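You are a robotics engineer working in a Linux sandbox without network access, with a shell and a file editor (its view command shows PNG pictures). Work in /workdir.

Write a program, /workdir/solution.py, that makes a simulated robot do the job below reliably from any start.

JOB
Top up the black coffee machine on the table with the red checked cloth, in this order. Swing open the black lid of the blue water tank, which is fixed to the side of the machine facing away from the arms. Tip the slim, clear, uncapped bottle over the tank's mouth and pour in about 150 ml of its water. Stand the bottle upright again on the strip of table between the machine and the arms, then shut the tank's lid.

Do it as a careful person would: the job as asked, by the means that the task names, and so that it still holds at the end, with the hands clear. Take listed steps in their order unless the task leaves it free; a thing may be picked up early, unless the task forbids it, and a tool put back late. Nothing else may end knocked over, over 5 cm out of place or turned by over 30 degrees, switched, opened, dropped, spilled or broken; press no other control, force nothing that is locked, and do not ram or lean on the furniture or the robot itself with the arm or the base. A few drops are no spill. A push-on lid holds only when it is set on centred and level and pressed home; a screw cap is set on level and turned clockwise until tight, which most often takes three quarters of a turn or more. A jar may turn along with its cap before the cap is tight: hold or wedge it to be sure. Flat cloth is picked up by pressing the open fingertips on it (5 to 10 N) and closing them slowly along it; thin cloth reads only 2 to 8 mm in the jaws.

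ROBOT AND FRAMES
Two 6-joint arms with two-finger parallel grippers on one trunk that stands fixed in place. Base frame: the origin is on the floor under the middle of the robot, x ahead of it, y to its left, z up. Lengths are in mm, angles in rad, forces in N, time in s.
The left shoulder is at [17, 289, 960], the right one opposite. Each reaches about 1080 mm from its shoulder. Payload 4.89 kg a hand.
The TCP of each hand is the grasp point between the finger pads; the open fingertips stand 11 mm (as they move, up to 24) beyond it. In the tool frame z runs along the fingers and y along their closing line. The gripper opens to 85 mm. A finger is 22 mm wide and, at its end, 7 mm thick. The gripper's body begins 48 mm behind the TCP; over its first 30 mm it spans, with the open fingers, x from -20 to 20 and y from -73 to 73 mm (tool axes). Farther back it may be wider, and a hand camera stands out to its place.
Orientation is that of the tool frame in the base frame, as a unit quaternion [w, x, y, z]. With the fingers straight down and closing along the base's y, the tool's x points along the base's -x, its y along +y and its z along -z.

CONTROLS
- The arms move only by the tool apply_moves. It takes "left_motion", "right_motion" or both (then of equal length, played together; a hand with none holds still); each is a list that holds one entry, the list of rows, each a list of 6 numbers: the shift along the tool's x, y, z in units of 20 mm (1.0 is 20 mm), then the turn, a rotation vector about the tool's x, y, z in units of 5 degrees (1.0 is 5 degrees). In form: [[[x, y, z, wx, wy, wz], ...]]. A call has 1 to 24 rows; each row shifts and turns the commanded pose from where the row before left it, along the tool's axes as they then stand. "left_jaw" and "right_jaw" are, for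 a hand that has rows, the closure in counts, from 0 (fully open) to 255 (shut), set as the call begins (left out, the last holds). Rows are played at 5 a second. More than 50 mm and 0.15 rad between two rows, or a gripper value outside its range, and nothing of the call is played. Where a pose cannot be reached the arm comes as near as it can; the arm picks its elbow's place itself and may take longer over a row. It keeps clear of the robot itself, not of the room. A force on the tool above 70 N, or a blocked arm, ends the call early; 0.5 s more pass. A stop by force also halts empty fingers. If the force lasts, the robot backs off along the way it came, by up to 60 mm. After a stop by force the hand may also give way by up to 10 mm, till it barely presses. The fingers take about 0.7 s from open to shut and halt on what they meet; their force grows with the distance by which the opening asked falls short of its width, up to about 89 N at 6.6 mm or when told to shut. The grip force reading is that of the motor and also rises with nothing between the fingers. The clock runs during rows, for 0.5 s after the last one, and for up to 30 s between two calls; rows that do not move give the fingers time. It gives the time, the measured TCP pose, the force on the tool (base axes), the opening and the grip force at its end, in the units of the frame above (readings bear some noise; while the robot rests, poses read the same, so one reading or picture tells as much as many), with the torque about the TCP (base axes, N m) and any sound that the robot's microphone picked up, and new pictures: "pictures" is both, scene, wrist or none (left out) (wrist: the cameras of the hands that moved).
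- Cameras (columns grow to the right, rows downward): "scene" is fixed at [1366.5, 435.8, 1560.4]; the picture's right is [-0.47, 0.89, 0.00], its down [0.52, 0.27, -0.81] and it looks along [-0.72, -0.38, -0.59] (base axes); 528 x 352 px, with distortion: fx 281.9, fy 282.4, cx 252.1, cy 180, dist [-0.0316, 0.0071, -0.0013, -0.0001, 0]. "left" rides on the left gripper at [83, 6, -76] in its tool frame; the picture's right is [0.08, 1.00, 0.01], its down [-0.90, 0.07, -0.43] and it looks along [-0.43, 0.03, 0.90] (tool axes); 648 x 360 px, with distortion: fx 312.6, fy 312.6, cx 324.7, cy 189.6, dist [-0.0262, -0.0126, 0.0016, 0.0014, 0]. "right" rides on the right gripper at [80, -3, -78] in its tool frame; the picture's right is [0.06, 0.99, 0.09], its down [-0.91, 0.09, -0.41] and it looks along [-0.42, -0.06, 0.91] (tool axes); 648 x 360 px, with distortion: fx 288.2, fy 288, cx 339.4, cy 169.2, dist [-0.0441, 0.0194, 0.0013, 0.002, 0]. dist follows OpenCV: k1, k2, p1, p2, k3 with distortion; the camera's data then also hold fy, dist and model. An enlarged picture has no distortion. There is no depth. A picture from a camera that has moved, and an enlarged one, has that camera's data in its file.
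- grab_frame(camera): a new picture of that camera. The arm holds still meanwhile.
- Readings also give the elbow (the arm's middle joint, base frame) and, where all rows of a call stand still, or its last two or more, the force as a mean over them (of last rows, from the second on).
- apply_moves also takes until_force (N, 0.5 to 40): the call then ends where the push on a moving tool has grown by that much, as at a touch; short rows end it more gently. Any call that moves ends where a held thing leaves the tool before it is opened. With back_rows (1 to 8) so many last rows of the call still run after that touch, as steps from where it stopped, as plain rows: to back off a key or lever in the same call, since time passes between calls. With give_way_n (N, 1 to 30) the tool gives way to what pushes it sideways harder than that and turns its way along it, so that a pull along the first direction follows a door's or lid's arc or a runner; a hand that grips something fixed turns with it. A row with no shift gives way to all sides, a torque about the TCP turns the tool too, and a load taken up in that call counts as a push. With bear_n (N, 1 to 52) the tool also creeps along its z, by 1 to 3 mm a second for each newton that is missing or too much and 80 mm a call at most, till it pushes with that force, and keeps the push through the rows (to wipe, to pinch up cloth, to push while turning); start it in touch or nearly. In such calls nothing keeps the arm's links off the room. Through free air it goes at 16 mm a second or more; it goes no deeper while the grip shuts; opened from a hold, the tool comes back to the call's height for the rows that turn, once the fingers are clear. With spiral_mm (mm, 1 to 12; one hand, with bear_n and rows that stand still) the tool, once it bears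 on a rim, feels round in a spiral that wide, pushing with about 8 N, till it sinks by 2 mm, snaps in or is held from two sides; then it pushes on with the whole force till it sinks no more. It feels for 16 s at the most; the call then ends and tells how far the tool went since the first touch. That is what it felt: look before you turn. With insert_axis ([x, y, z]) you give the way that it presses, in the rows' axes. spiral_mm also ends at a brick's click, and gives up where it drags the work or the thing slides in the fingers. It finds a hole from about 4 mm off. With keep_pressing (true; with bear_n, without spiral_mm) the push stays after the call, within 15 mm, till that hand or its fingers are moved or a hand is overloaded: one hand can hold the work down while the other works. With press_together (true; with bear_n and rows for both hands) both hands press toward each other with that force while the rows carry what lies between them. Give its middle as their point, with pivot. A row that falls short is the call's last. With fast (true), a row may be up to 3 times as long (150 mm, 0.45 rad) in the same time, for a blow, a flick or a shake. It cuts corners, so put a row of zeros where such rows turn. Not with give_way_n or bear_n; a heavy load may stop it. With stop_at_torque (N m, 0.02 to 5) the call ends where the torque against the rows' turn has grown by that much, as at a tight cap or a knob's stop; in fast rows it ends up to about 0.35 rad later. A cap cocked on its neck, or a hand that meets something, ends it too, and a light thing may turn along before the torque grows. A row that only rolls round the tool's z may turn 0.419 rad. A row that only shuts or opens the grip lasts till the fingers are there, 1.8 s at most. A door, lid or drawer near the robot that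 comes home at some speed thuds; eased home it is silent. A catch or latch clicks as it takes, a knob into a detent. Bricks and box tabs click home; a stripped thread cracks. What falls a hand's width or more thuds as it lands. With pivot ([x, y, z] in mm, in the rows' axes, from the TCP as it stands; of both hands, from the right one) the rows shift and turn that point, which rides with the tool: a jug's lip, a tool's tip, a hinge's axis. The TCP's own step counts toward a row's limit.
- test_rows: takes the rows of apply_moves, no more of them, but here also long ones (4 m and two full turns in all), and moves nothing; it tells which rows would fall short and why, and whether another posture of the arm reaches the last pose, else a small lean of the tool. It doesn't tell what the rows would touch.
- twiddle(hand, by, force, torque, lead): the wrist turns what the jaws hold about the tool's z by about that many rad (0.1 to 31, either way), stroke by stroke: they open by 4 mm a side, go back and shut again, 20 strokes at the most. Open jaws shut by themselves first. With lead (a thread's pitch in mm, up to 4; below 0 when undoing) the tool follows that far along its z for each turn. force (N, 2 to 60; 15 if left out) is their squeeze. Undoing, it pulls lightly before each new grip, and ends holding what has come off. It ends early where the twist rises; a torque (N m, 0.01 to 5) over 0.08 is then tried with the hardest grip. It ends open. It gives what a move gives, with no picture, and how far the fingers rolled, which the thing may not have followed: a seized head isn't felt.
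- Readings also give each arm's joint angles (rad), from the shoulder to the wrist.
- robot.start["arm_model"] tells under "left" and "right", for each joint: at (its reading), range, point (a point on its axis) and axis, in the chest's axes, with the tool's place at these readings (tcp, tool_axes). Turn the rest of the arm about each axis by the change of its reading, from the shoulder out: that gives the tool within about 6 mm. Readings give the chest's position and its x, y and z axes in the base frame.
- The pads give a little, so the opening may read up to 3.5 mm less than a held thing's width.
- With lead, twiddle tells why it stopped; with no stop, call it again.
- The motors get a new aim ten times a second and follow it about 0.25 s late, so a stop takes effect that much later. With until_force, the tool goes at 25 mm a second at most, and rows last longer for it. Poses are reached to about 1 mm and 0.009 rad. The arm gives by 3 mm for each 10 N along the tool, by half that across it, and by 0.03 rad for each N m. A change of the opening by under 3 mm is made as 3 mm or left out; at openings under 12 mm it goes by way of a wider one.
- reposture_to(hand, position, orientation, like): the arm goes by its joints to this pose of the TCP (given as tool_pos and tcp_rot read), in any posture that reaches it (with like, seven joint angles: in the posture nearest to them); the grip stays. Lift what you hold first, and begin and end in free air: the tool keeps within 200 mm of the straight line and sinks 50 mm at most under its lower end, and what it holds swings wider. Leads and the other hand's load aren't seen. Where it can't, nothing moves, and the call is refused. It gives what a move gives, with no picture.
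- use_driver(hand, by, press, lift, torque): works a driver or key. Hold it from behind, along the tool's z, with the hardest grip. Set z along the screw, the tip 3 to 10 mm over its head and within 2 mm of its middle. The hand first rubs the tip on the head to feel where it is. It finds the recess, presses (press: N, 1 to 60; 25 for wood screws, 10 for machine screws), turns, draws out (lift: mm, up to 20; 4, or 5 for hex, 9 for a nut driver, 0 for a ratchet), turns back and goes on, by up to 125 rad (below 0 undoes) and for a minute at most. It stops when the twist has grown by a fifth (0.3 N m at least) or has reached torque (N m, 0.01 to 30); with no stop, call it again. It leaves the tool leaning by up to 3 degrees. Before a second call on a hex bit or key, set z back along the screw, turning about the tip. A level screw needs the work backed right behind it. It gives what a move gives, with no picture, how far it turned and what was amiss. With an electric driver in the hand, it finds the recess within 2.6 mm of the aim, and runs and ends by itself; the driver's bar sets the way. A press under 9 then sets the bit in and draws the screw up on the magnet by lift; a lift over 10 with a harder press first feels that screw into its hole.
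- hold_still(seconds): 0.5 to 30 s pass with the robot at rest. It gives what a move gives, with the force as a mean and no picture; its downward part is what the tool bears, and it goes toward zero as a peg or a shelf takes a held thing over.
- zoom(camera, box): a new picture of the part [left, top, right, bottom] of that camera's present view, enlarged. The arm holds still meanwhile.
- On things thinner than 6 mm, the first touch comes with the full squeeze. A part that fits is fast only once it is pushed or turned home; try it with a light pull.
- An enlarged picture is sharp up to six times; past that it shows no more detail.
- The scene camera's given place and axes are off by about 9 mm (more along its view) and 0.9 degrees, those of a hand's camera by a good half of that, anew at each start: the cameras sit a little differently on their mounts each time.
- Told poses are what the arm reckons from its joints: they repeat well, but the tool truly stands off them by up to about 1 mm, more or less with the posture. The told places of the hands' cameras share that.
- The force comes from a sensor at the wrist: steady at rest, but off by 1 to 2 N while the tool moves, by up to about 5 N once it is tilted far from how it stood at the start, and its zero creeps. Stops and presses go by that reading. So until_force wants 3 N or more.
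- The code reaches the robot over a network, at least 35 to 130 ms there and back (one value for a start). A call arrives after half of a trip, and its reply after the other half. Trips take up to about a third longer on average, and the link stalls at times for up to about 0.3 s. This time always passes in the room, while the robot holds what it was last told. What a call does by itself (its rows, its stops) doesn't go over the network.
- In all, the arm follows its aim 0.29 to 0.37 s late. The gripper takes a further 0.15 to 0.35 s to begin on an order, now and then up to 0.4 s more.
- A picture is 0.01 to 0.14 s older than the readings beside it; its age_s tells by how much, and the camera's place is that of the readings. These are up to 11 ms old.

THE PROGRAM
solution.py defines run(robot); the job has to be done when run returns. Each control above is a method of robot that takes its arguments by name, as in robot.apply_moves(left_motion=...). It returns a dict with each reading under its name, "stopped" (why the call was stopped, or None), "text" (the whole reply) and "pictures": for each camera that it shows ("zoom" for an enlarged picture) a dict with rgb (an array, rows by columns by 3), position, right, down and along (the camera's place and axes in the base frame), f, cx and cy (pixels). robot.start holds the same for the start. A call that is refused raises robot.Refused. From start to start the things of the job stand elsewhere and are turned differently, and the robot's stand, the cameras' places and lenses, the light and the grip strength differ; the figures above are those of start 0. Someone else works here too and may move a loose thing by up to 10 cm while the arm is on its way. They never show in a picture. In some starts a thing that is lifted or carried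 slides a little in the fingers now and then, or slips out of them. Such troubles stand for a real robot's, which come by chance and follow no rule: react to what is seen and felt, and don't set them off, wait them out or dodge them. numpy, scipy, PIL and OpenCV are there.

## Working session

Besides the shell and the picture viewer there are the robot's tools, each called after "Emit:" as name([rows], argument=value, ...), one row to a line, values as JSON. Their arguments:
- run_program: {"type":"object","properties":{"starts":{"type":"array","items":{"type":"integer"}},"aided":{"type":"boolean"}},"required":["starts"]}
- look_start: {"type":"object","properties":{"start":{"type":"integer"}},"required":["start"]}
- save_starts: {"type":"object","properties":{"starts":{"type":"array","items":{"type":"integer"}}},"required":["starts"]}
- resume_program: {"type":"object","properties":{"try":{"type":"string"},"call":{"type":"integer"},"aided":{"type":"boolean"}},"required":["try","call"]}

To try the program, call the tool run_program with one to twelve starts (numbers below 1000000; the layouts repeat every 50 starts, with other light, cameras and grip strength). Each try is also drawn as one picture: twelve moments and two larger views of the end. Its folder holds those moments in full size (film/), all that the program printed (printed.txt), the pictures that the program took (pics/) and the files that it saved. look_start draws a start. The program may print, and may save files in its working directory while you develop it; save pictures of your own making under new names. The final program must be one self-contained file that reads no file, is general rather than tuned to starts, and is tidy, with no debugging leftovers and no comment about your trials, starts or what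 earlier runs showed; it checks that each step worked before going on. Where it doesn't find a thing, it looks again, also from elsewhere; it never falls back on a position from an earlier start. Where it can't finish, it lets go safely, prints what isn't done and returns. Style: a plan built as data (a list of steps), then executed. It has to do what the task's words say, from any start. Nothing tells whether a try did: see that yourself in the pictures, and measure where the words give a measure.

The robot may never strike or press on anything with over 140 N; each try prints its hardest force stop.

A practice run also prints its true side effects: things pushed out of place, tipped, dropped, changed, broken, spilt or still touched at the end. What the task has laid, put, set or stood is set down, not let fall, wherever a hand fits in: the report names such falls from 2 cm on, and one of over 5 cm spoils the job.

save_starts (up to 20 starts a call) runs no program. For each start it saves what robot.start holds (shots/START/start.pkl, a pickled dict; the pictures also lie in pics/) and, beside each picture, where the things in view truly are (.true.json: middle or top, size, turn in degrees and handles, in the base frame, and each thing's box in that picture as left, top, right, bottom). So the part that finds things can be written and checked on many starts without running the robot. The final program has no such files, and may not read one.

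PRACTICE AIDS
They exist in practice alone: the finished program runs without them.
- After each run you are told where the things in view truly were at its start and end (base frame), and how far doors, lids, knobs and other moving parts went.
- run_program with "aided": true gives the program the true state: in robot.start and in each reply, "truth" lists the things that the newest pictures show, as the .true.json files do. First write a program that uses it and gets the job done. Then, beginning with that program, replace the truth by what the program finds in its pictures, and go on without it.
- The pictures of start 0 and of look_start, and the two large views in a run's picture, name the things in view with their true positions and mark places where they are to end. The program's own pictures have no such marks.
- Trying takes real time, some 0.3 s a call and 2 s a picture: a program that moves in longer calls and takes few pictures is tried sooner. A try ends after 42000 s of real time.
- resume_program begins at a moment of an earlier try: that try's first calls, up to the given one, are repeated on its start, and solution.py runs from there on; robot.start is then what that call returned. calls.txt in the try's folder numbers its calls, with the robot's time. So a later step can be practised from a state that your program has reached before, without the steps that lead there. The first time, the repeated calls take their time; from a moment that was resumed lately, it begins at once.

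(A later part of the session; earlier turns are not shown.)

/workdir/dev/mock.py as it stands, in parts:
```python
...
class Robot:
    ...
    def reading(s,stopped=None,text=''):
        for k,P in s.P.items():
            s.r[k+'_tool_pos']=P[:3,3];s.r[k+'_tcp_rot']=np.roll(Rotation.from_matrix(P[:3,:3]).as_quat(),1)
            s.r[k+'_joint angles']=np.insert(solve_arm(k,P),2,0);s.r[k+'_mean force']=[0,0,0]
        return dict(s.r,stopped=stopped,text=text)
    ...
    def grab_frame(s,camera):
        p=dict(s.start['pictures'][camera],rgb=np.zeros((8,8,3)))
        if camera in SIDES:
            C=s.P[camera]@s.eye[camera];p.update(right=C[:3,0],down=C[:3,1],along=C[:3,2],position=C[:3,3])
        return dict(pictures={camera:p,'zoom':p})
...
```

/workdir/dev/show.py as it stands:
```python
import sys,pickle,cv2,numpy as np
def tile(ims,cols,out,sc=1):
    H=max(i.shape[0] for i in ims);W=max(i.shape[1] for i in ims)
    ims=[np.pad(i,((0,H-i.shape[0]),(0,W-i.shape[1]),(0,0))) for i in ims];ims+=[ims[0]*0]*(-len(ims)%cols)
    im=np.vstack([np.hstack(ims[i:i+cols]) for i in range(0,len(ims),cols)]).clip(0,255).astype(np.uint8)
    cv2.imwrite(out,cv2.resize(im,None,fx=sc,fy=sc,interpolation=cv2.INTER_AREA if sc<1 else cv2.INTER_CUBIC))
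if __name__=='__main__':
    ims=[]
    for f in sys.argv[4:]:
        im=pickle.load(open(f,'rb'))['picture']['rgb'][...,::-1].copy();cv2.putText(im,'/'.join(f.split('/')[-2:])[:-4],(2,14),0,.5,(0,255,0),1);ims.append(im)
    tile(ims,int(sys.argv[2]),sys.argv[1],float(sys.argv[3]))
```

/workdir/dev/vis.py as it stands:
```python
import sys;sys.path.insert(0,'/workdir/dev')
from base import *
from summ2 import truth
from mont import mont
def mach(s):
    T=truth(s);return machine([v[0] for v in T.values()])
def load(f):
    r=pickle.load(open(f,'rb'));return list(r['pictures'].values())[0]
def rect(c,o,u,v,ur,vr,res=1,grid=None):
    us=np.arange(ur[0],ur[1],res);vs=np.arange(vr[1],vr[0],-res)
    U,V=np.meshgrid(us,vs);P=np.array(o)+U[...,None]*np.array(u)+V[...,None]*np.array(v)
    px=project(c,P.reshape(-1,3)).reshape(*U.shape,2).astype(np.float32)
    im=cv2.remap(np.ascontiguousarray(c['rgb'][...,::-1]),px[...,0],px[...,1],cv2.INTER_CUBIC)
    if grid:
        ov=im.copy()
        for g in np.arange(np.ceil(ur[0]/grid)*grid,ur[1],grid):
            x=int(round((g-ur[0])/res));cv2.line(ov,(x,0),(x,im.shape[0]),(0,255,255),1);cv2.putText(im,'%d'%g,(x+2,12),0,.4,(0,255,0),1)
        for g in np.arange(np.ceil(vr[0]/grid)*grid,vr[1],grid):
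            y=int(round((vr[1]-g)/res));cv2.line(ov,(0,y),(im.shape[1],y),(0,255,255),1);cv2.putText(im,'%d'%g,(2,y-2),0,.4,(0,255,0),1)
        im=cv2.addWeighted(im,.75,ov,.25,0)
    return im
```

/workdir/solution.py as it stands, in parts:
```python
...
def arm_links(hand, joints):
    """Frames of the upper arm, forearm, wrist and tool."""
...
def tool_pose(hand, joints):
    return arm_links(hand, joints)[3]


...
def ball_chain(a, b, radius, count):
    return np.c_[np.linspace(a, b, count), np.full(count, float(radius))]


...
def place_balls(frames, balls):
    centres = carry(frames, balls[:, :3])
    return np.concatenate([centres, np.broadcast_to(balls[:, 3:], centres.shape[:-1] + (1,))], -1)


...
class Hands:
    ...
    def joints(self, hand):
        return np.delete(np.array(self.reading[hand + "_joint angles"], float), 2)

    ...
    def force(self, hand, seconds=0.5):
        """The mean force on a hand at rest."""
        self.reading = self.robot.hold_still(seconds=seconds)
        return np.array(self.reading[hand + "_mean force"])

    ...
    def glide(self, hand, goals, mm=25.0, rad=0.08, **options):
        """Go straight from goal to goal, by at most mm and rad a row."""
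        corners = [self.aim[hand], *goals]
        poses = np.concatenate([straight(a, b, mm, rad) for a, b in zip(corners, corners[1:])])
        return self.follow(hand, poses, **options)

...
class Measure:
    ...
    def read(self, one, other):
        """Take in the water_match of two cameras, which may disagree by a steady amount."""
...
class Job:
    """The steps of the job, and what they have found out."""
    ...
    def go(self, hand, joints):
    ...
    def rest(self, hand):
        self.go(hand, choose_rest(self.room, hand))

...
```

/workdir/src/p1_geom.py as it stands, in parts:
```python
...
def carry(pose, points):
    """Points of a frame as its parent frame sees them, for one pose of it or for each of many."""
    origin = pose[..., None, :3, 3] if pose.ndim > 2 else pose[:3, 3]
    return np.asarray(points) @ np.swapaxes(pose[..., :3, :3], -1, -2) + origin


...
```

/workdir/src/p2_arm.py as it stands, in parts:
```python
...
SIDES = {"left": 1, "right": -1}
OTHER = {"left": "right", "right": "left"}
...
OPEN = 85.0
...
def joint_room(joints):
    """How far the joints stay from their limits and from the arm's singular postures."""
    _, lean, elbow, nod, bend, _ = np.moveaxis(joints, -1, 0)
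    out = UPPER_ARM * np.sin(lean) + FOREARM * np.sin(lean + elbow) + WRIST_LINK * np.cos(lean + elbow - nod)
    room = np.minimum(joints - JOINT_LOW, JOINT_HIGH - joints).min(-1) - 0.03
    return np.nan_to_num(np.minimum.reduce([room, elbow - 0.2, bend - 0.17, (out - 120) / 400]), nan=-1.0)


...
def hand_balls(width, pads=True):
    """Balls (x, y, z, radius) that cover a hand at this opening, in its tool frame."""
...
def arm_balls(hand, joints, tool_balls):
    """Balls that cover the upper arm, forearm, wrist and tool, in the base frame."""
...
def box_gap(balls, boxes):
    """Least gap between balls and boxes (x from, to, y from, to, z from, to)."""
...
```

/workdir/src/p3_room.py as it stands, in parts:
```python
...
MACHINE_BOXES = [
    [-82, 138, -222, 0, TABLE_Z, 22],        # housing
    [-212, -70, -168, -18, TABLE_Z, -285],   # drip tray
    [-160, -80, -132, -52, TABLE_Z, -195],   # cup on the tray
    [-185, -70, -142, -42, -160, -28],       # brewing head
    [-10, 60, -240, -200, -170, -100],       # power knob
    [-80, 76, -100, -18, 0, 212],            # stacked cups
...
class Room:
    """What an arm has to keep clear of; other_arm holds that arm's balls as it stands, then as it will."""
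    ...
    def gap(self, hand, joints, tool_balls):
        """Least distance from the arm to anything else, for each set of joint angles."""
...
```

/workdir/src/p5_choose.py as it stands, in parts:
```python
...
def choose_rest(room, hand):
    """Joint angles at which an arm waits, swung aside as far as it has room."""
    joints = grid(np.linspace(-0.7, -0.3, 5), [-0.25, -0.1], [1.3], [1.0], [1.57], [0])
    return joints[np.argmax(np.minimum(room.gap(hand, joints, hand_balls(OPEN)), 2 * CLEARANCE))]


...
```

View /tmp/a.png

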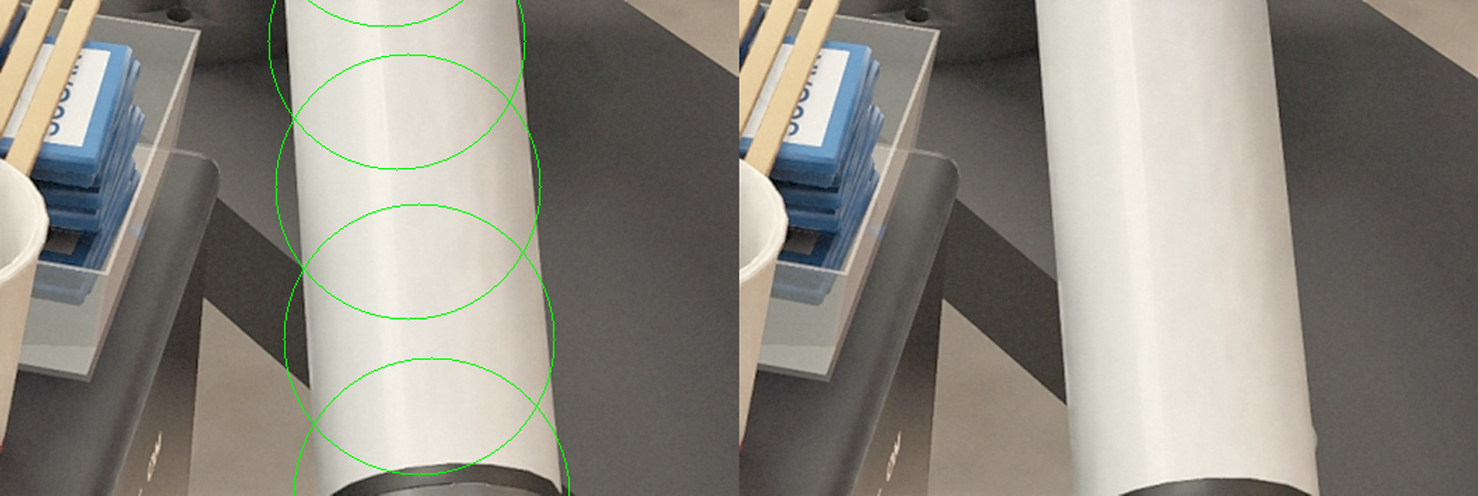

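```bash
cd /workdir; export OMP_NUM_THREADS=1 OPENBLAS_NUM_THREADS=1
sed -i 's/\[-10, 60, -240, -200, -170, -100\],       # power knob/[0, 60, -252, -200, -107, -47],          # power knob/' src/p3_room.py; grep -n "power knob" src/p3_room.py
cat > dev/probe_gen.py <<'E'
from lib import *
import lib
out={}
for s in 325,322,326,311:
    m,mo=pickle.load(open(f'../runs/020_start{s}/cal.pk','rb'));inv=np.linalg.inv(m)
    st=pickle.load(open(f'../runs/020_start{s}/state_survey.pk','rb'));room=Room(**st['room'])
    rng=np.random.default_rng(s);L=[];H=np.array(MACHINE_BOXES[0],float)
    for hand in SIDES:
        o=choose_rest(room,OTHER[hand]);r=replace(room,other_arm=np.concatenate(arm_balls(OTHER[hand],o[None],hand_balls(OPEN)),-2))
        C=[]
        for _ in range(40):
            q=rng.uniform([-.6,-.3,.3,-1.1,.3,-3],[1.8,1.6,2.6,4.7,2.8,3],(4000,6));q=q[joint_room(q)>.15]
            B=np.concatenate(arm_balls(hand,q,hand_balls(OPEN)),-2);B[...,:3]=carry(inv,B[...,:3])
            g=box_gap(B[:,:,None],[H]);k=(g.min(1)>36)&(g.min(1)<60);q,B,g=q[k],B[k],g[k]
            for qq,b,gg in zip(q,B,g):
                i=gg.argmin();d=np.clip(b[i,:3],H[0::2],H[1::2])-b[i,:3];d/=np.linalg.norm(d)
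                if r.gap(hand,qq,hand_balls(OPEN))<34:continue
                J=np.array([(carry(inv,np.vstack(arm_balls(hand,qq+1e-4*e,hand_balls(OPEN)))[i,:3])-b[i,:3])@d/1e-4 for e in np.eye(6)]);J[3:]=0
                if np.linalg.norm(J)<150:continue
                dq=J/(J@J);end=qq+dq*(gg[i]+6)
                keep=MACHINE_BOXES.pop(0);ok=r.gap(hand,end,hand_balls(OPEN))>14 and joint_room(end)>.05;MACHINE_BOXES.insert(0,keep)
                if ok:C.append((hand,i,qq,dq,gg[i]))
        L+=C
    ids=np.array([c[1] for c in L]);print(s,dict(zip(*map(lambda a:a.tolist(),np.unique(ids,return_counts=True)))))
    n=len(hand_balls(OPEN))+24;pick=[]
    for i in list(range(5,24))+list(range(n-8,n)):
        k=np.flatnonzero(ids==i);pick+=[L[j] for j in rng.permutation(k)[:3 if i in(18,21,23) else 1]]
    out[s]=(st['room'],sorted(pick,key=lambda c:c[0]));print(len(pick))
pickle.dump(out,open('probes.pk','wb'))
E
cd dev; time python probe_gen.py
```

```text
14:    [0, 60, -252, -200, -107, -47],          # power knob
325 {9: 2, 18: 6, 21: 50, 23: 58, 25: 11, 27: 32, 29: 2, 30: 13, 32: 32, 34: 6, 35: 2, 37: 1, 38: 12, 40: 23, 43: 18, 45: 31, 47: 3, 48: 8, 51: 1, 52: 4, 54: 81, 56: 17, 57: 5}
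15
322 {9: 16, 14: 2, 18: 11, 19: 3, 21: 28, 22: 1, 23: 29, 24: 1, 25: 4, 27: 32, 29: 1, 30: 10, 32: 50, 34: 10, 35: 3, 38: 9, 40: 24, 42: 1, 43: 7, 45: 27, 47: 6, 48: 2, 54: 57, 56: 14, 57: 6}
16
326 {18: 6, 19: 5, 20: 1, 21: 33, 23: 26, 25: 6, 27: 40, 29: 2, 30: 16, 32: 33, 34: 9, 35: 2, 38: 7, 40: 32, 41: 1, 43: 11, 45: 33, 47: 4, 48: 5, 54: 64, 56: 18, 57: 2}
14
311 {18: 27, 19: 6, 20: 3, 21: 35, 22: 1, 23: 32, 25: 13, 27: 48, 30: 8, 32: 42, 34: 8, 35: 5, 38: 12, 40: 40, 42: 1, 43: 19, 45: 45, 47: 4, 48: 3, 54: 65, 56: 15, 57: 4}
15
real	0m42.298s
user	0m41.529s
sys	0m0.732s
```

```bash
cd /workdir/dev; export OMP_NUM_THREADS=1 OPENBLAS_NUM_THREADS=1
python - <<'E'
s=open('probe_gen.py').read()
s=s.replace("for _ in range(40):","for it in range(40):").replace("(4000,6));q=q[joint_room(q)>.15]","""(4000 if it<15 else 60000,6));q=q[joint_room(q)>.15]
            if it>=15:
                F=place_balls(inv@arm_links(hand,q)[1],ball_chain([0,0,70],[0,0,392],44,5));g=box_gap(F,[H]);q=q[(g>36)&(g<60)]""")
s=s.replace("                if r.gap(hand,qq,","                if it>=15 and not 12<=i<=18:continue\n                if r.gap(hand,qq,").replace("gg[i]+6","gg[i]+(6 if it<15 else -3)").replace(">14 and",">10 and").replace("3 if i in(18,21,23) else 1","3 if i in(18,) else 2 if i<24 else 1")
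open('probe_gen.py','w').write(s)
E
time python probe_gen.py
cd ..; cat src/p*.py > solution.py; cat >> solution.py <<'E'

import pickle
CLEARANCE=45
def run(robot):
    A=pickle.load(open('/workdir/dev/probes.pk','rb'));T={t['name']:t for t in robot.start['truth']}
    st,L=min(A.values(),key=lambda a:np.linalg.norm(a[0]['machine'][:3,3]-T['water tank lid']['pivot']))
    job=Job(robot);job.room=Room(**st);h=job.hands;out=[]
    for hand,i,q,dq,g in L:
        try:
            job.rest(OTHER[hand]);job.go(hand,q);f0=h.force(hand);k=0
            while k<g+5:
                k+=1.5;s=h.glide(hand,[tool_pose(hand,q+k*dq)],mm=2)
                t=[l for l in h.reading['text'].split('\n') if 'leant' in l];f=np.linalg.norm(h.reading[hand+'_force']-f0)
                if s or t or f>5:break
            out.append((hand,i,h.joints(hand),g-k,s,t,f,st['machine']));pickle.dump(out,open('out.pk','wb'))
            h.glide(hand,[tool_pose(hand,q)],mm=8)
        except (Failed,robot.Refused) as e:open('log.txt','a').write(f'{i} {e}\n')
E
```

```text
325 {9: 2, 13: 12, 18: 191, 21: 35, 22: 1, 23: 23, 25: 9, 27: 9, 29: 1, 30: 6, 32: 21, 34: 4, 35: 3, 38: 5, 40: 7, 42: 1, 43: 8, 45: 23, 47: 2, 48: 4, 51: 1, 52: 1, 54: 32, 56: 5}
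16
322 {9: 4, 14: 187, 15: 56, 16: 1, 18: 387, 19: 2, 21: 9, 22: 1, 23: 18, 25: 4, 27: 9, 29: 1, 30: 1, 32: 17, 34: 3, 35: 1, 38: 4, 40: 4, 43: 7, 45: 17, 47: 1, 54: 29, 56: 7, 57: 4}
20
326 {18: 265, 19: 2, 21: 15, 22: 1, 23: 17, 25: 3, 27: 12, 29: 3, 30: 7, 32: 20, 34: 4, 35: 4, 38: 3, 40: 13, 42: 1, 43: 5, 45: 12, 47: 5, 52: 2, 54: 26, 56: 6, 57: 6}
14
311 {15: 5, 16: 27, 17: 13, 18: 523, 19: 2, 20: 1, 21: 16, 23: 20, 24: 1, 25: 2, 27: 14, 30: 3, 32: 26, 34: 1, 35: 4, 38: 3, 40: 13, 42: 2, 43: 9, 45: 23, 47: 2, 48: 3, 52: 1, 54: 29, 56: 9, 57: 4}
20
real	1m10.624s
user	1m9.721s
sys	0m0.876s
```

Emit:
run_program(starts=[325,322,326,311], aided=true)

```text
start 325: the program ran to its end; ended at 629 s after 829 calls; force stops 0; side effects: none; picture: runs/023_start325/film.png
truly, at the start (base frame, mm): water tank lid middle [657.0, -130.0, 1072.0], turned to 12.3 degrees (shut 0.0, open 80.0); soda bottle middle [586.0, 256.0, 816.0], turned 39.0 degrees; coffee machine water tank middle [654.0, -126.0, 922.0], turned 131.0 degrees; coffee table top [437.0, 176.0, 719.0], turned 41.0 degrees; wooden stirrer middle [473.0, 29.0, 1152.0], turned -138.0 degrees; sugar sachet middle [477.0, 35.0, 1148.0], turned -135.0 degrees; wooden stirrer middle [481.0, 20.0, 1152.0], turned -138.0 degrees; sugar sachet middle [475.0, 33.0, 1142.0], turned -139.0 degrees; sugar sachet middle [469.0, 27.0, 1136.0], turned -137.0 degrees; wooden stirrer middle [489.0, 11.0, 1152.0], turned -139.0 degrees; sugar sachet middle [472.0, 30.0, 1130.0], turned -135.0 degrees; wooden stirrer middle [497.0, 2.0, 1152.0], turned -138.0 degrees; sugar sachet middle [474.0, 32.0, 1124.0], turned -135.0 degrees; sugar sachet middle [492.0, -5.0, 1148.0], turned -142.0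 degrees; sugar sachet middle [468.0, 26.0, 1118.0], turned -138.0 degrees; sugar sachet middle [504.0, 5.0, 1142.0], turned -142.0 degrees
truly, at the end (base frame, mm): water tank lid middle [657.0, -130.0, 1072.0], turned to 12.3 degrees (shut 0.0, open 80.0); soda bottle middle [586.0, 256.0, 816.0], turned 39.0 degrees; coffee machine water tank middle [654.0, -126.0, 922.0], turned 131.0 degrees; coffee table top [437.0, 176.0, 719.0], turned 41.0 degrees; sugar sachet middle [464.0, 23.0, 1112.0], turned -138.0 degrees; sugar sachet middle [468.0, 27.0, 1094.0], turned -141.0 degrees; sugar sachet middle [468.0, 26.0, 1118.0], turned -138.0 degrees; sugar sachet middle [469.0, 27.0, 1136.0], turned -137.0 degrees; sugar sachet middle [472.0, 30.0, 1130.0], turned -135.0 degrees; sugar sachet middle [475.0, 33.0, 1106.0], turned -140.0 degrees; sugar sachet middle [474.0, 32.0, 1124.0], turned -135.0 degrees; sugar sachet middle [478.0, 35.0, 1100.0], turned -140.0 degrees; sugar sachet middle [475.0, 33.0, 1142.0], turned -139.0 degrees; wooden stirrer middle [473.0, 29.0, 1152.0], turned -138.0 degrees; sugar sachet middle [477.0, 35.0, 1148.0], turned -135.0 degrees; clear food tub middle [485.0, 15.0, 1110.0], turned -139.0 degrees
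truly, parts that move: water tank lid turns from 0 (shut) to 80 (open) degrees: 12.3 at the start, 12.3 to 12.3 on the way, 12.3 at the end; coffee machine power switch turns from 0 (shut) to 90 (open) degrees: 90 at the start, 90 to 90 on the way, 90 at the end; hot water button slides from 0 (shut) to 4 (open) mm: -0 at the start, -0 to -0 on the way, -0 at the end; large coffee button slides from 0 (shut) to 4 (open) mm: -0 at the start, -0 to -0 on the way, -0 at the end; small coffee button slides from 0 (shut) to 4 (open) mm: -0 at the start, -0 to -0 on the way, -0 at the end

start 322: the program ran to its end; ended at 1072 s after 1484 calls; force stops 0; side effects: none; picture: runs/023_start322/film.png
truly, at the start (base frame, mm): water tank lid middle [690.0, -161.0, 1070.0], turned to 15.3 degrees (shut 0.0, open 80.0); soda bottle middle [421.0, 109.0, 811.0], turned -107.0 degrees; coffee machine water tank middle [685.0, -160.0, 917.0], turned 167.0 degrees; coffee table top [333.0, -39.0, 714.0], turned 77.0 degrees; wooden stirrer middle [448.0, -138.0, 1147.0], turned -103.0 degrees; wooden stirrer middle [460.0, -141.0, 1147.0], turned -103.0 degrees; wooden stirrer middle [472.0, -143.0, 1147.0], turned -103.0 degrees; sugar sachet middle [483.0, -155.0, 1142.0], turned -106.0 degrees; wooden stirrer middle [483.0, -146.0, 1147.0], turned -103.0 degrees; sugar sachet middle [448.0, -131.0, 1142.0], turned -100.0 degrees; sugar sachet middle [445.0, -142.0, 1130.0], turned -101.0 degrees; sugar sachet middle [447.0, -134.0, 1136.0], turned -104.0 degrees; sugar sachet middle [446.0, -138.0, 1124.0], turned -100.0 degrees; sugar sachet middle [487.0, -140.0, 1136.0], turned -107.0 degrees; sugar sachet middle [447.0, -135.0, 1118.0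], turned -100.0 degrees; sugar sachet middle [445.0, -143.0, 1113.0], turned -103.0 degrees
truly, at the end (base frame, mm): water tank lid middle [690.0, -161.0, 1070.0], turned to 15.3 degrees (shut 0.0, open 80.0); soda bottle middle [421.0, 109.0, 811.0], turned -107.0 degrees; coffee machine water tank middle [685.0, -160.0, 917.0], turned 167.0 degrees; coffee table top [333.0, -39.0, 714.0], turned 77.0 degrees; sugar sachet middle [445.0, -143.0, 1089.0], turned -105.0 degrees; sugar sachet middle [487.0, -140.0, 1089.0], turned -104.0 degrees; coffee machine power switch middle [405.0, -92.0, 984.0], turned to 90.0 degrees (shut 0.0, open 90.0); clear food tub middle [466.0, -142.0, 1105.0], turned -103.0 degrees; sugar sachet middle [444.0, -149.0, 1107.0], turned -103.0 degrees; sugar sachet middle [448.0, -130.0, 1095.0], turned -104.0 degrees; sugar sachet middle [447.0, -134.0, 1101.0], turned -105.0 degrees; sugar sachet middle [445.0, -143.0, 1113.0], turned -103.0 degrees; coffee capsule middle [349.0, -182.0, 725.0], turned 25.0 degrees; sugar sachet middle [488.0, -137.0, 1118.0], turned -104.0 degrees; sugar sachet middle [487.0, -141.0, 1124.0], turned -101.0 degrees; sugar sachet middle [447.0, -135.0, 1118.0], turned -100.0 degrees
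truly, parts that move: water tank lid turns from 0 (shut) to 80 (open) degrees: 15.3 at the start, 15.3 to 15.3 on the way, 15.3 at the end; small coffee button slides from 0 (shut) to 4 (open) mm: -0 at the start, -0 to -0 on the way, -0 at the end; coffee machine power switch turns from 0 (shut) to 90 (open) degrees: 90 at the start, 90 to 90 on the way, 90 at the end; hot water button slides from 0 (shut) to 4 (open) mm: -0 at the start, -0 to -0 on the way, -0 at the end; large coffee button slides from 0 (shut) to 4 (open) mm: -0 at the start, -0 to -0 on the way, -0 at the end; capsule flap turns from 0 (shut) to 85 (open) degrees: -0 at the start, -0 to -0 on the way, -0 at the end; used capsule drawer slides from 0 (shut) to 100 (open) mm: 0 at the start, 0 to 0 on the way, 0 at the end

start 326: the program ran to its end; ended at 757 s after 1050 calls; force stops 0; side effects: none; picture: runs/023_start326/film.png
truly, at the start (base frame, mm): water tank lid middle [689.0, -18.0, 1076.0], turned to 7.5 degrees (shut 0.0, open 80.0); soda bottle middle [397.0, 205.0, 826.0], turned 12.0 degrees; coffee machine water tank middle [684.0, -18.0, 931.0], turned 173.0 degrees; coffee table top [321.0, 66.0, 728.0], turned 83.0 degrees; paper cup middle [475.0, 82.0, 1139.0], turned 46.0 degrees; sugar sachet middle [437.0, -14.0, 1157.0], turned -101.0 degrees; paper cup middle [579.0, 68.0, 1243.0], turned 46.0 degrees; wooden stirrer middle [437.0, -21.0, 1161.0], turned -104.0 degrees; sugar sachet middle [437.0, -17.0, 1151.0], turned -106.0 degrees; wooden stirrer middle [449.0, -24.0, 1161.0], turned -105.0 degrees; wooden stirrer middle [461.0, -27.0, 1161.0], turned -105.0 degrees; sugar sachet middle [434.0, -25.0, 1145.0], turned -103.0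 degrees; paper cup middle [579.0, 68.0, 1208.0], turned 46.0 degrees; sugar sachet middle [435.0, -21.0, 1139.0], turned -101.0 degrees; sugar sachet middle [436.0, -19.0, 1133.0], turned -101.0 degrees; wooden stirrer middle [472.0, -30.0, 1161.0], turned -105.0 degrees
truly, at the end (base frame, mm): water tank lid middle [689.0, -18.0, 1076.0], turned to 7.5 degrees (shut 0.0, open 80.0); soda bottle middle [397.0, 205.0, 826.0], turned 12.0 degrees; coffee machine water tank middle [684.0, -18.0, 931.0], turned 173.0 degrees; coffee table top [321.0, 66.0, 728.0], turned 83.0 degrees; coffee capsule middle [333.0, -11.0, 740.0], turned 77.0 degrees; coffee machine power switch middle [399.0, 21.0, 999.0], turned to 90.0 degrees (shut 0.0, open 90.0); coffee capsule middle [333.0, 52.0, 740.0], turned 2.0 degrees; sugar sachet middle [478.0, -24.0, 1103.0], turned -104.0 degrees; sugar sachet middle [436.0, -27.0, 1103.0], turned -106.0 degrees; clear food tub middle [457.0, -26.0, 1119.0], turned -103.0 degrees; sugar sachet middle [439.0, -14.0, 1109.0], turned -105.0 degrees; coffee capsule middle [333.0, 101.0, 740.0], turned 28.0 degrees; sugar sachet middle [435.0, -33.0, 1121.0], turned -103.0 degrees; sugar sachet middle [438.0, -18.0, 1115.0], turned -105.0 degrees; hot water button middle [460.0, 122.0, 959.0], slid to -0.0 (shut 0.0, open 4.0); sugar sachet middle [436.0, -27.0, 1127.0], turned -103.0 degrees
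truly, parts that move: water tank lid turns from 0 (shut) to 80 (open) degrees: 7.5 at the start, 7.5 to 7.5 on the way, 7.5 at the end; coffee machine power switch turns from 0 (shut) to 90 (open) degrees: 90 at the start, 90 to 90 on the way, 90 at the end; large coffee button slides from 0 (shut) to 4 (open) mm: -0 at the start, -0 to -0 on the way, -0 at the end; small coffee button slides from 0 (shut) to 4 (open) mm: -0 at the start, -0 to -0 on the way, -0 at the end; hot water button slides from 0 (shut) to 4 (open) mm: -0 at the start, -0 to -0 on the way, -0 at the end; capsule flap turns from 0 (shut) to 85 (open) degrees: -0 at the start, -0 to -0 on the way, -0 at the end; used capsule drawer slides from 0 (shut) to 100 (open) mm: 0 at the start, 0 to 0 on the way, 0 at the end

start 311: the program ran to its end; ended at 883 s after 1474 calls; force stops 0; side effects: none; picture: runs/023_start311/film.png
truly, at the start (base frame, mm): water tank lid middle [768.0, -76.0, 1068.0], turned to 8.3 degrees (shut 0.0, open 80.0); soda bottle middle [440.0, 131.0, 817.0], turned 124.0 degrees; coffee machine water tank middle [763.0, -76.0, 922.0], turned 175.0 degrees; coffee table top [398.0, -4.0, 719.0], turned 85.0 degrees; wooden stirrer middle [526.0, -87.0, 1152.0], turned -95.0 degrees; sugar sachet middle [524.0, -80.0, 1148.0], turned -92.0 degrees; sugar sachet middle [524.0, -82.0, 1142.0], turned -96.0 degrees; sugar sachet middle [523.0, -91.0, 1136.0], turned -94.0 degrees; wooden stirrer middle [538.0, -88.0, 1152.0], turned -95.0 degrees; sugar sachet middle [524.0, -87.0, 1130.0], turned -92.0 degrees; sugar sachet middle [524.0, -84.0, 1124.0], turned -92.0 degrees; wooden stirrer middle [550.0, -89.0, 1152.0], turned -95.0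 degrees; sugar sachet middle [523.0, -92.0, 1118.0], turned -95.0 degrees; sugar sachet middle [523.0, -98.0, 1112.0], turned -95.0 degrees; wooden stirrer middle [561.0, -90.0, 1152.0], turned -95.0 degrees; sugar sachet middle [563.0, -98.0, 1148.0], turned -98.0 degrees
truly, at the end (base frame, mm): water tank lid middle [768.0, -76.0, 1068.0], turned to 8.3 degrees (shut 0.0, open 80.0); soda bottle middle [440.0, 131.0, 817.0], turned 124.0 degrees; coffee machine water tank middle [763.0, -76.0, 922.0], turned 175.0 degrees; coffee table top [398.0, -4.0, 719.0], turned 85.0 degrees; coffee machine power switch middle [477.0, -47.0, 990.0], turned to 90.0 degrees (shut 0.0, open 90.0); sugar sachet middle [523.0, -92.0, 1095.0], turned -98.0 degrees; sugar sachet middle [524.0, -79.0, 1100.0], turned -97.0 degrees; sugar sachet middle [524.0, -83.0, 1106.0], turned -97.0 degrees; sugar sachet middle [523.0, -98.0, 1112.0], turned -95.0 degrees; sugar sachet middle [523.0, -92.0, 1118.0], turned -95.0 degrees; sugar sachet middle [524.0, -84.0, 1124.0], turned -92.0 degrees; sugar sachet middle [524.0, -87.0, 1130.0], turned -92.0 degrees; sugar sachet middle [523.0, -91.0, 1136.0], turned -94.0 degrees; clear food tub middle [544.0, -88.0, 1110.0], turned -95.0 degrees; sugar sachet middle [524.0, -82.0, 1142.0], turned -96.0 degrees; sugar sachet middle [524.0, -80.0, 1148.0], turned -92.0 degrees
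truly, parts that move: water tank lid turns from 0 (shut) to 80 (open) degrees: 8.3 at the start, 8.3 to 8.3 on the way, 8.3 at the end; coffee machine power switch turns from 0 (shut) to 90 (open) degrees: 90 at the start, 90 to 90 on the way, 90 at the end; small coffee button slides from 0 (shut) to 4 (open) mm: -0 at the start, -0 to -0 on the way, -0 at the end; large coffee button slides from 0 (shut) to 4 (open) mm: -0 at the start, -0 to -0 on the way, -0 at the end; hot water button slides from 0 (shut) to 4 (open) mm: -0 at the start, -0 to -0 on the way, -0 at the end; capsule flap turns from 0 (shut) to 85 (open) degrees: -0 at the start, -0 to -0 on the way, -0 at the end; used capsule drawer slides from 0 (shut) to 100 (open) mm: 0 at the start, 0 to 0 on the way, 0 at the end
```

```bash
cd /workdir; cat src/p*.py > solution.py; cd dev; export OMP_NUM_THREADS=1 OPENBLAS_NUM_THREADS=1; cat > probe_eval.py <<'E'
from lib import *
H=np.array(MACHINE_BOXES[0],float);rows=[]
for f in glob.glob('../runs/023_*/out.pk'):
    for hand,i,q,g,s,t,fo,m in pickle.load(open(f,'rb')):
        inv=np.linalg.inv(m);parts=arm_balls(hand,q,hand_balls(OPEN));B=place_balls(inv,np.vstack(parts));gg=box_gap(B[:,None],[H]);j=gg.argmin()
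        link=np.searchsorted(np.cumsum([len(p) for p in parts]),j,side='right');link=1 if t and 'forearm' in t[0] else link
        F=inv@arm_links(hand,q)[link];p=np.clip(B[j,:3],H[0::2],H[1::2]);d=(p-B[j,:3])/np.linalg.norm(p-B[j,:3]);sg=[1,SIDES[hand] if link<3 else 1,1]
        rows.append((j,'%2d %2d %s gap %5.1f %-32s f%4.1f at %s link%d %s dir %s'%(i,j,hand[0],gg[j],t[0][4:].replace(' leant on something, up to','') if t else s,fo,p.round(),link,(carry(np.linalg.inv(F),p)*sg).round(),(d@F[:3,:3]*sg).round(2))))
for r in sorted(rows):print(r[1])
E
python probe_eval.py; cat ../runs/023_*/log.txt
```

```text
 9  9 r gap  15.7 right upper arm 24 N             f 0.5 at [138. -98. -59.] link0 [   1. -231.  437.] dir [ 0.01 -0.99  0.14]
 9  9 r gap  16.2 right upper arm 17 N             f 0.6 at [138. -96. -98.] link0 [   0. -231.  437.] dir [ 0.   -0.99  0.14]
13 13 l gap  -0.3 left forearm 10 N                f 0.5 at [ 138. -222.  -52.] link1 [ -3.  36. 129.] dir [-0.06  0.99  0.12]
14 14 r gap  -5.4 right forearm 10 N               f 0.2 at [ -82. -222.   22.] link1 [  1.  32. 179.] dir [0.03 1.   0.07]
14 14 r gap  -5.5 None                             f 0.8 at [ -82. -222.  -19.] link1 [ -0.  32. 178.] dir [-0.01  1.    0.02]
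15 15 r gap  -0.4 None                             f 0.2 at [ -80. -222.   22.] link1 [  6.  28. 255.] dir [0.15 0.81 0.57]
15 15 r gap  -0.4 None                             f 0.3 at [ -82. -222.   22.] link1 [  5.  29. 255.] dir [0.13 0.82 0.56]
15 15 r gap  -4.6 right forearm 11 N               f 0.5 at [ -82. -222.   18.] link1 [ -5.  31. 240.] dir [-0.12  0.96  0.24]
15 15 r gap  -6.0 right forearm 11 N               f 0.7 at [ -82. -222.   20.] link1 [  0.  31. 230.] dir [ 0.01  1.   -0.01]
16 16 r gap  -4.4 None                             f 0.7 at [ -82. -222.   -7.] link1 [  5.  32. 276.] dir [ 0.12  0.97 -0.2 ]
16 16 r gap  12.0 right forearm 6 N                f 0.4 at [ -82. -222.   22.] link1 [  6.  47. 297.] dir [0.1  0.96 0.25]
16 16 r gap  22.5 right forearm 13 N               f 1.7 at [ -82. -222.   22.] link1 [  3.  55. 308.] dir [0.04 0.93 0.37]
17 17 r gap  19.0 right forearm 6 N                f 1.0 at [ -82. -222.  -30.] link1 [  7.  54. 321.] dir [ 0.12  0.96 -0.25]
17 17 r gap  24.0 right forearm 10 N               f 0.7 at [ -82. -222.   13.] link1 [  7.  57. 316.] dir [ 0.11  0.95 -0.3 ]
13 18 l gap   1.9 left forearm 12 N                f 0.3 at [ 138.  -10. -172.] link1 [  3.  61. 387.] dir [ 0.06  0.99 -0.09]
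18 18 l gap   6.2 left forearm 19 N                f 0.8 at [ 138. -222.  -33.] link1 [-40.  18. 428.] dir [-0.74  0.13  0.66]
18 18 l gap   7.1 left forearm 15 N                f 1.3 at [ -71. -222.   22.] link1 [-24.  46. 428.] dir [-0.43  0.63  0.65]
18 18 l gap  12.0 left forearm 15 N                f 0.5 at [ 131. -222.  -14.] link1 [-44.  14. 433.] dir [-0.72  0.05  0.69]
18 18 l gap  12.8 left forearm 27 N                f 0.6 at [ -82. -222.   22.] link1 [-34.  18. 442.] dir [-0.57  0.12  0.82]
18 18 r gap   2.7 right forearm 11 N               f 0.5 at [ 138. -222.   22.] link1 [ -5.  50. 424.] dir [-0.1   0.77  0.63]
18 18 r gap   5.3 right forearm 4 N                f 0.9 at [ 106. -222.   22.] link1 [-22.  49. 422.] dir [-0.41  0.72  0.56]
18 18 r gap   5.6 right forearm 10 N               f 0.8 at [ 128. -222.   22.] link1 [-19.  48. 426.] dir [-0.35  0.69  0.64]
18 18 r gap   8.9 right forearm 11 N               f 0.5 at [ 138. -222.    9.] link1 [-43.  26. 427.] dir [-0.75  0.26  0.61]
18 18 r gap  -4.4 None                             f 0.6 at [ -82. -222.   22.] link2 [  2. 186. -15.] dir [ 0.04  0.93 -0.35]
18 18 r gap  11.5 right forearm 36 N               f 0.9 at [ 138. -222.   22.] link1 [-34.  17. 440.] dir [-0.57  0.1   0.81]
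18 18 r gap  11.5 right forearm 9 N                f 0.6 at [ 138. -222.  -26.] link1 [-46.   7. 430.] dir [-0.77 -0.06  0.64]
19 19 l gap  13.5 None                             f 1.1 at [ -82. -222.   20.] link2 [-5. 87. 61.] dir [-0.08 -0.13  0.99]
19 19 l gap  14.7 None                             f 0.8 at [ -82. -222.   10.] link2 [-60.  92.  17.] dir [-0.96 -0.04  0.28]
19 19 l gap  16.2 None                             f 0.9 at [ -82. -222.    1.] link2 [-27.  87.  57.] dir [-0.43 -0.13  0.89]
19 19 r gap  -0.4 right forearm 24 N               f 0.8 at [ 138. -222.  -61.] link1 [-42. -33. 414.] dir [-0.88  0.12  0.45]
19 19 r gap  -2.9 None                             f 0.8 at [ 138. -222.  -37.] link2 [-18.  82. -40.] dir [-0.39 -0.28 -0.88]
19 19 r gap  -4.2 None                             f 0.3 at [ 138. -222.  -67.] link2 [-43.  85.  -1.] dir [-0.97 -0.23 -0.03]
20 21 r gap  -0.9 None                             f 0.2 at [ 135. -222.   -6.] link2 [-22.  21.  44.] dir [-0.14  0.42  0.9 ]
21 21 l gap   4.6 None                             f 0.9 at [ -82. -222.    7.] link2 [-49. -17.  40.] dir [-0.62 -0.31  0.73]
21 21 l gap   6.8 None                             f 0.5 at [ -82. -222.   -5.] link2 [-42. -39.  31.] dir [-0.47 -0.69  0.55]
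21 21 l gap  13.2 None                             f 0.6 at [  30. -222.   11.] link2 [-65. -29.  25.] dir [-0.8  -0.46  0.39]
21 21 r gap   2.9 None                             f 0.2 at [ 138. -222.  -20.] link2 [-58. -22.  21.] dir [-0.82 -0.42  0.4 ]
21 21 r gap  -3.5 None                             f 0.9 at [ 138. -222.  -50.] link2 [-19.  -6.  46.] dir [-0.09 -0.14  0.99]
21 21 r gap  -5.8 None                             f 0.3 at [138. -27.  20.] link2 [-23. -41. -14.] dir [-0.17 -0.93 -0.31]
22 22 r gap  -3.4 None                             f 0.9 at [138.   0.   4.] link2 [ 44. -44. -16.] dir [ 0.02 -0.94 -0.33]
22 22 r gap  -4.8 None                             f 0.9 at [138.  -2.   1.] link2 [ 46. -44.  -9.] dir [ 0.08 -0.98 -0.2 ]
21 23 r gap  -0.0 None                             f 0.5 at [ 138. -222. -211.] link2 [101. -27.  42.] dir [ 0.01 -0.54  0.84]
23 23 l gap   7.1 None                             f 0.7 at [ -82. -222.   -4.] link2 [106. -30.  48.] dir [ 0.1  -0.53  0.84]
23 23 l gap  12.8 None                             f 0.5 at [  80. -222.   12.] link2 [147. -23.  35.] dir [ 0.74 -0.36  0.56]
23 23 r gap   2.6 right wrist 10 N                 f 0.5 at [138. -70.   5.] link2 [137. -19.  32.] dir [ 0.69 -0.37  0.62]
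23 23 r gap  -1.0 right wrist 30 N                 f 0.2 at [ 138.  -20. -167.] link2 [103. -48.  10.] dir [ 0.05 -0.98  0.21]
23 23 r gap  -3.1 right wrist 25 N                 f 0.7 at [ 138. -111. -112.] link2 [110. -43.  16.] dir [ 0.21 -0.91  0.35]
23 23 r gap  -4.6 None                             f 1.0 at [ 138. -214.  -68.] link2 [114. -43.   8.] dir [ 0.3  -0.94  0.17]
23 23 r gap  -6.2 right wrist 10 N                 f 1.0 at [ 138. -151. -160.] link2 [102. -42.  11.] dir [ 0.05 -0.97  0.25]
23 23 r gap  24.1 None                             f 0.7 at [ 138. -222.    7.] link2 [152. -32.  42.] dir [ 0.7  -0.43  0.57]
56 29 l gap   7.8 None                             f 0.7 at [ -69. -222.   12.] link3 [-28.  53. -39.] dir [-0.97  0.15 -0.18]
56 29 r gap   6.8 None                             f 0.6 at [ 138. -222.   22.] link3 [-27.  54. -38.] dir [-0.96  0.22 -0.15]
51 51 l gap  -2.6 None                             f 0.3 at [ 138. -222. -127.] link3 [ -27.  -26. -133.] dir [-0.69 -0.66  0.31]
52 51 l gap -11.1 None                             f 3.4 at [ 138. -222.  -58.] link3 [ -24.   17. -138.] dir [-0.79  0.56  0.24]
54 54 r gap   3.7 None                             f 0.7 at [ 138. -222. -149.] link3 [109.  13. -82.] dir [0.87 0.44 0.22]
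54 54 r gap  -1.1 None                             f 1.2 at [138. -19.  22.] link3 [108.   1. -86.] dir [0.99 0.05 0.09]
54 54 r gap  -3.8 None                             f 1.0 at [ 138. -204.  -76.] link3 [104.   2. -80.] dir [0.92 0.08 0.38]
54 54 r gap  35.6 None                             f 0.3 at [ 138. -222.   20.] link3 [ 118.    2. -138.] dir [ 0.57  0.03 -0.82]
56 56 r gap  -2.1 None                             f 0.6 at [138. -87. -73.] link3 [-60.   4. -79.] dir [-0.96  0.23  0.15]
56 56 r gap  -3.8 None                             f 0.1 at [ 138. -199.  -47.] link3 [-58.  -1. -76.] dir [-0.94 -0.08  0.32]
57 56 r gap   7.9 None                             f 0.9 at [ 138. -222.  -56.] link3 [-70.   2. -90.] dir [-0.96  0.06 -0.26]
57 56 r gap  -8.2 None                             f 0.7 at [ 138. -156. -171.] link3 [-55.   2. -81.] dir [-0.99  0.13  0.07]
52 57 r gap  -0.8 None                             f 5.9 at [  90. -222. -156.] link3 [ -59.   -9. -109.] dir [-0.86 -0.44 -0.26]
52 57 r gap  -9.0 None                             f 5.1 at [ 138. -168. -130.] link3 [ -52.    7. -105.] dir [-0.81  0.58 -0.11]
57 57 l gap  22.5 None                             f 0.6 at [ -82. -222.   -7.] link3 [ -76.  -16. -125.] dir [-0.79 -0.37 -0.49]
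9 the right arm did not get through: stopped in row 7 (right hand): the arm was blocked; the commanded pose is now the measured one
9 the right arm did not get through: stopped in row 9 (right hand): the arm was blocked; the commanded pose is now the measured one
18 the right arm did not get through: stopped in row 6 (right hand): the arm was blocked; the commanded pose is now the measured one
21 the right arm did not get through: stopped in row 4 (right hand): the arm was blocked; the commanded pose is now the measured one
22 the right arm did not get through: stopped in row 3 (right hand): the arm was blocked (hand on something outside); the commanded pose is now the measured one
```

```bash
cd /workdir; grep -c . runs/023_*/log.txt; cd dev; export OMP_NUM_THREADS=1 OPENBLAS_NUM_THREADS=1; cat > probe_fit.py <<'E'
from lib import *
D=[]
def surf(H):
    a=[np.arange(H[2*i],H[2*i+1]+.1,2.) for i in range(3)];P=[]
    for i in range(3):
        for e in 0,-1:
            b=list(a);b[i]=a[i][[e]];P.append(np.stack(np.meshgrid(*b),-1).reshape(-1,3))
    return np.vstack(P)
S=surf([-80,138,-222,0,-346,20])
for f in glob.glob('../runs/023_*/out.pk'):
    for hand,i,q,g,s,t,fo,m in pickle.load(open(f,'rb')):
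        P=carry(np.linalg.inv(arm_links(hand,q)[1])@m,S)*[1,SIDES[hand],1];P=P[np.linalg.norm(P-[0,0,370],axis=1)<115]
        hit=bool(t) and 'forearm' in t[0]
        if len(P) and not(hit and i in(14,15)):D.append((hit,i,P))
def sd(q):return np.linalg.norm(np.maximum(q,0),axis=1)+np.minimum(q.max(1),0)
def box(p,P):return sd(np.c_[np.abs(P[:,0])-p[0],np.maximum(P[:,1]-p[1],p[2]-P[:,1]),np.maximum(P[:,2]-p[3],p[4]-P[:,2])]).min()
def cylz(p,P):return sd(np.c_[np.hypot(P[:,0],P[:,1]-p[1])-p[0],np.maximum(P[:,2]-p[3],p[4]-P[:,2])]).min()
def cyly(p,P):return sd(np.c_[np.hypot(P[:,0],P[:,2]-p[3])-p[0],np.maximum(P[:,1]-p[1],p[2]-P[:,1])]).min()
for fn,p in (box,[40,55,-55,432,300]),(cylz,[55,0,0,430,300]),(cyly,[65,55,-55,370,0]):
    r=optimize.least_squares(lambda p:[fn(p,P) if h else min(fn(p,P),0) for h,i,P in D],p,loss='soft_l1');print(fn.__name__,r.x,r.cost);print(np.array([fn(r.x,P) for h,i,P in D if h]).round(0),np.array([fn(r.x,P) for h,i,P in D if not h]).round(0))
E
python probe_fit.py
cd ..; cat src/p*.py > solution.py; cat >> solution.py <<'E'

import pickle
CLEARANCE=45
def run(robot):
    A=pickle.load(open('/workdir/dev/probes.pk','rb'));T={t['name']:t for t in robot.start['truth']}
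    st,L=min(A.values(),key=lambda a:np.linalg.norm(a[0]['machine'][:3,3]-T['water tank lid']['pivot']))
    job=Job(robot);job.room=Room(**st);h=job.hands;out=[];last=[]
    old=h.follow
    def follow(hand,poses,**k):
        last[:]=[h.joints(hand),poses];return old(hand,poses,**k)
    h.follow=follow
    for hand,i,q,dq,g in L:
        try:
            job.rest(OTHER[hand]);job.go(hand,q)
        except (Failed,robot.Refused) as e:
            out.append((hand,str(e),h.reading['text'],h.joints(hand),list(last),st,robot.grab_frame(camera='scene')['pictures']['scene'],robot.grab_frame(camera=hand)['pictures'][hand]));pickle.dump(out,open('out.pk','wb'))
E
```

```text
5
box [ 38.62  52.97 -41.33 431.68 310.06] 54.249726042566216
[12. 10. -4.  2.  3.  6.  2.  4. -4. -6. -4.  0. -3. -1. -1.  3. -2.] [10. -1.  9. 12. 31. 34.  3. -0.  2.]
cylz [ 49.58   3.63   0.04 427.75 300.51] 42.322516703688486
[16. 14. -3.  0.  3.  5.  1. -1. -1. -1. -0. -1.  1. -1. -1.  0. -4.] [20.  7. 18. 22. 24. 26.  3. -1. 12.]
cyly [ 70.63  52.33 -20.68 369.41   0.  ] 60.83241451639228
[11.  9. -8. -0.  4.  6.  2.  3. -7. -8. -6. -1.  0. -1. -1.  3. -4.] [29.  9. 25. 30. 23. 25.  3.  0. 14.]
```

```bash
cd /workdir; ls runs/023_*/log.txt; cd dev; export OMP_NUM_THREADS=1 OPENBLAS_NUM_THREADS=1; cat >> probe_fit.py <<'E'
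p=[50,3,0,428,300]
for h,i,P in D:
    if h:
        d=np.array([cylz(p,x[None]) for x in P]);print(i,round(d.min()),P[d.argmin()].round())
E
python probe_fit.py | tail -18
```

```text
runs/023_start325/log.txt
[11.  9. -8. -0.  4.  6.  2.  3. -7. -8. -6. -1.  0. -1. -1.  3. -4.] [29.  9. 25. 30. 23. 25.  3.  0. 14.]
18 16 [-34.  17. 444.]
18 14 [-33.  17. 442.]
18 -3 [ -3.  50. 425.]
16 0 [ 22.  48. 300.]
16 3 [  5.  56. 307.]
17 6 [  1.  59. 313.]
17 2 [  1.  55. 316.]
18 -1 [-48.   7. 427.]
18 -1 [-16.  49. 427.]
18 -1 [-23.  45. 427.]
18 0 [-21.  48. 428.]
18 -1 [-42.  26. 427.]
19 0 [-34. -33. 428.]
13 -1 [  2.  52. 301.]
13 0 [  0.  53. 301.]
18 0 [-50.   7. 427.]
18 -4 [-44.  18. 424.]
```

Emit:
run_program(starts=[325], aided=true)

```text
start 325: the program ran to its end; ended at 250 s after 114 calls; force stops 0; side effects: none; picture: runs/024_start325/film.png
truly, at the start (base frame, mm): water tank lid middle [657.0, -130.0, 1072.0], turned to 12.3 degrees (shut 0.0, open 80.0); soda bottle middle [586.0, 256.0, 816.0], turned 39.0 degrees; coffee machine water tank middle [654.0, -126.0, 922.0], turned 131.0 degrees; coffee table top [437.0, 176.0, 719.0], turned 41.0 degrees; wooden stirrer middle [473.0, 29.0, 1152.0], turned -138.0 degrees; sugar sachet middle [477.0, 35.0, 1148.0], turned -135.0 degrees; wooden stirrer middle [481.0, 20.0, 1152.0], turned -138.0 degrees; sugar sachet middle [475.0, 33.0, 1142.0], turned -139.0 degrees; sugar sachet middle [469.0, 27.0, 1136.0], turned -137.0 degrees; wooden stirrer middle [489.0, 11.0, 1152.0], turned -139.0 degrees; sugar sachet middle [472.0, 30.0, 1130.0], turned -135.0 degrees; wooden stirrer middle [497.0, 2.0, 1152.0], turned -138.0 degrees; sugar sachet middle [474.0, 32.0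, 1124.0], turned -135.0 degrees; sugar sachet middle [492.0, -5.0, 1148.0], turned -142.0 degrees; sugar sachet middle [468.0, 26.0, 1118.0], turned -138.0 degrees; sugar sachet middle [504.0, 5.0, 1142.0], turned -142.0 degrees
truly, at the end (base frame, mm): water tank lid middle [657.0, -130.0, 1072.0], turned to 12.3 degrees (shut 0.0, open 80.0); soda bottle middle [586.0, 256.0, 816.0], turned 39.0 degrees; coffee machine water tank middle [654.0, -126.0, 922.0], turned 131.0 degrees; coffee table top [437.0, 176.0, 719.0], turned 41.0 degrees; sugar sachet middle [464.0, 23.0, 1112.0], turned -138.0 degrees; sugar sachet middle [468.0, 27.0, 1094.0], turned -141.0 degrees; sugar sachet middle [468.0, 26.0, 1118.0], turned -138.0 degrees; sugar sachet middle [469.0, 27.0, 1136.0], turned -137.0 degrees; sugar sachet middle [472.0, 30.0, 1130.0], turned -135.0 degrees; sugar sachet middle [475.0, 33.0, 1106.0], turned -140.0 degrees; sugar sachet middle [474.0, 32.0, 1124.0], turned -135.0 degrees; sugar sachet middle [478.0, 35.0, 1100.0], turned -140.0 degrees; sugar sachet middle [475.0, 33.0, 1142.0], turned -139.0 degrees; wooden stirrer middle [473.0, 29.0, 1152.0], turned -138.0 degrees; sugar sachet middle [477.0, 35.0, 1148.0], turned -135.0 degrees; clear food tub middle [485.0, 15.0, 1110.0], turned -139.0 degrees
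truly, parts that move: water tank lid turns from 0 (shut) to 80 (open) degrees: 12.3 at the start, 12.3 to 12.3 on the way, 12.3 at the end; coffee machine power switch turns from 0 (shut) to 90 (open) degrees: 90 at the start, 90 to 90 on the way, 90 at the end; hot water button slides from 0 (shut) to 4 (open) mm: -0 at the start, -0 to -0 on the way, -0 at the end; large coffee button slides from 0 (shut) to 4 (open) mm: -0 at the start, -0 to -0 on the way, -0 at the end; small coffee button slides from 0 (shut) to 4 (open) mm: -0 at the start, -0 to -0 on the way, -0 at the end
```

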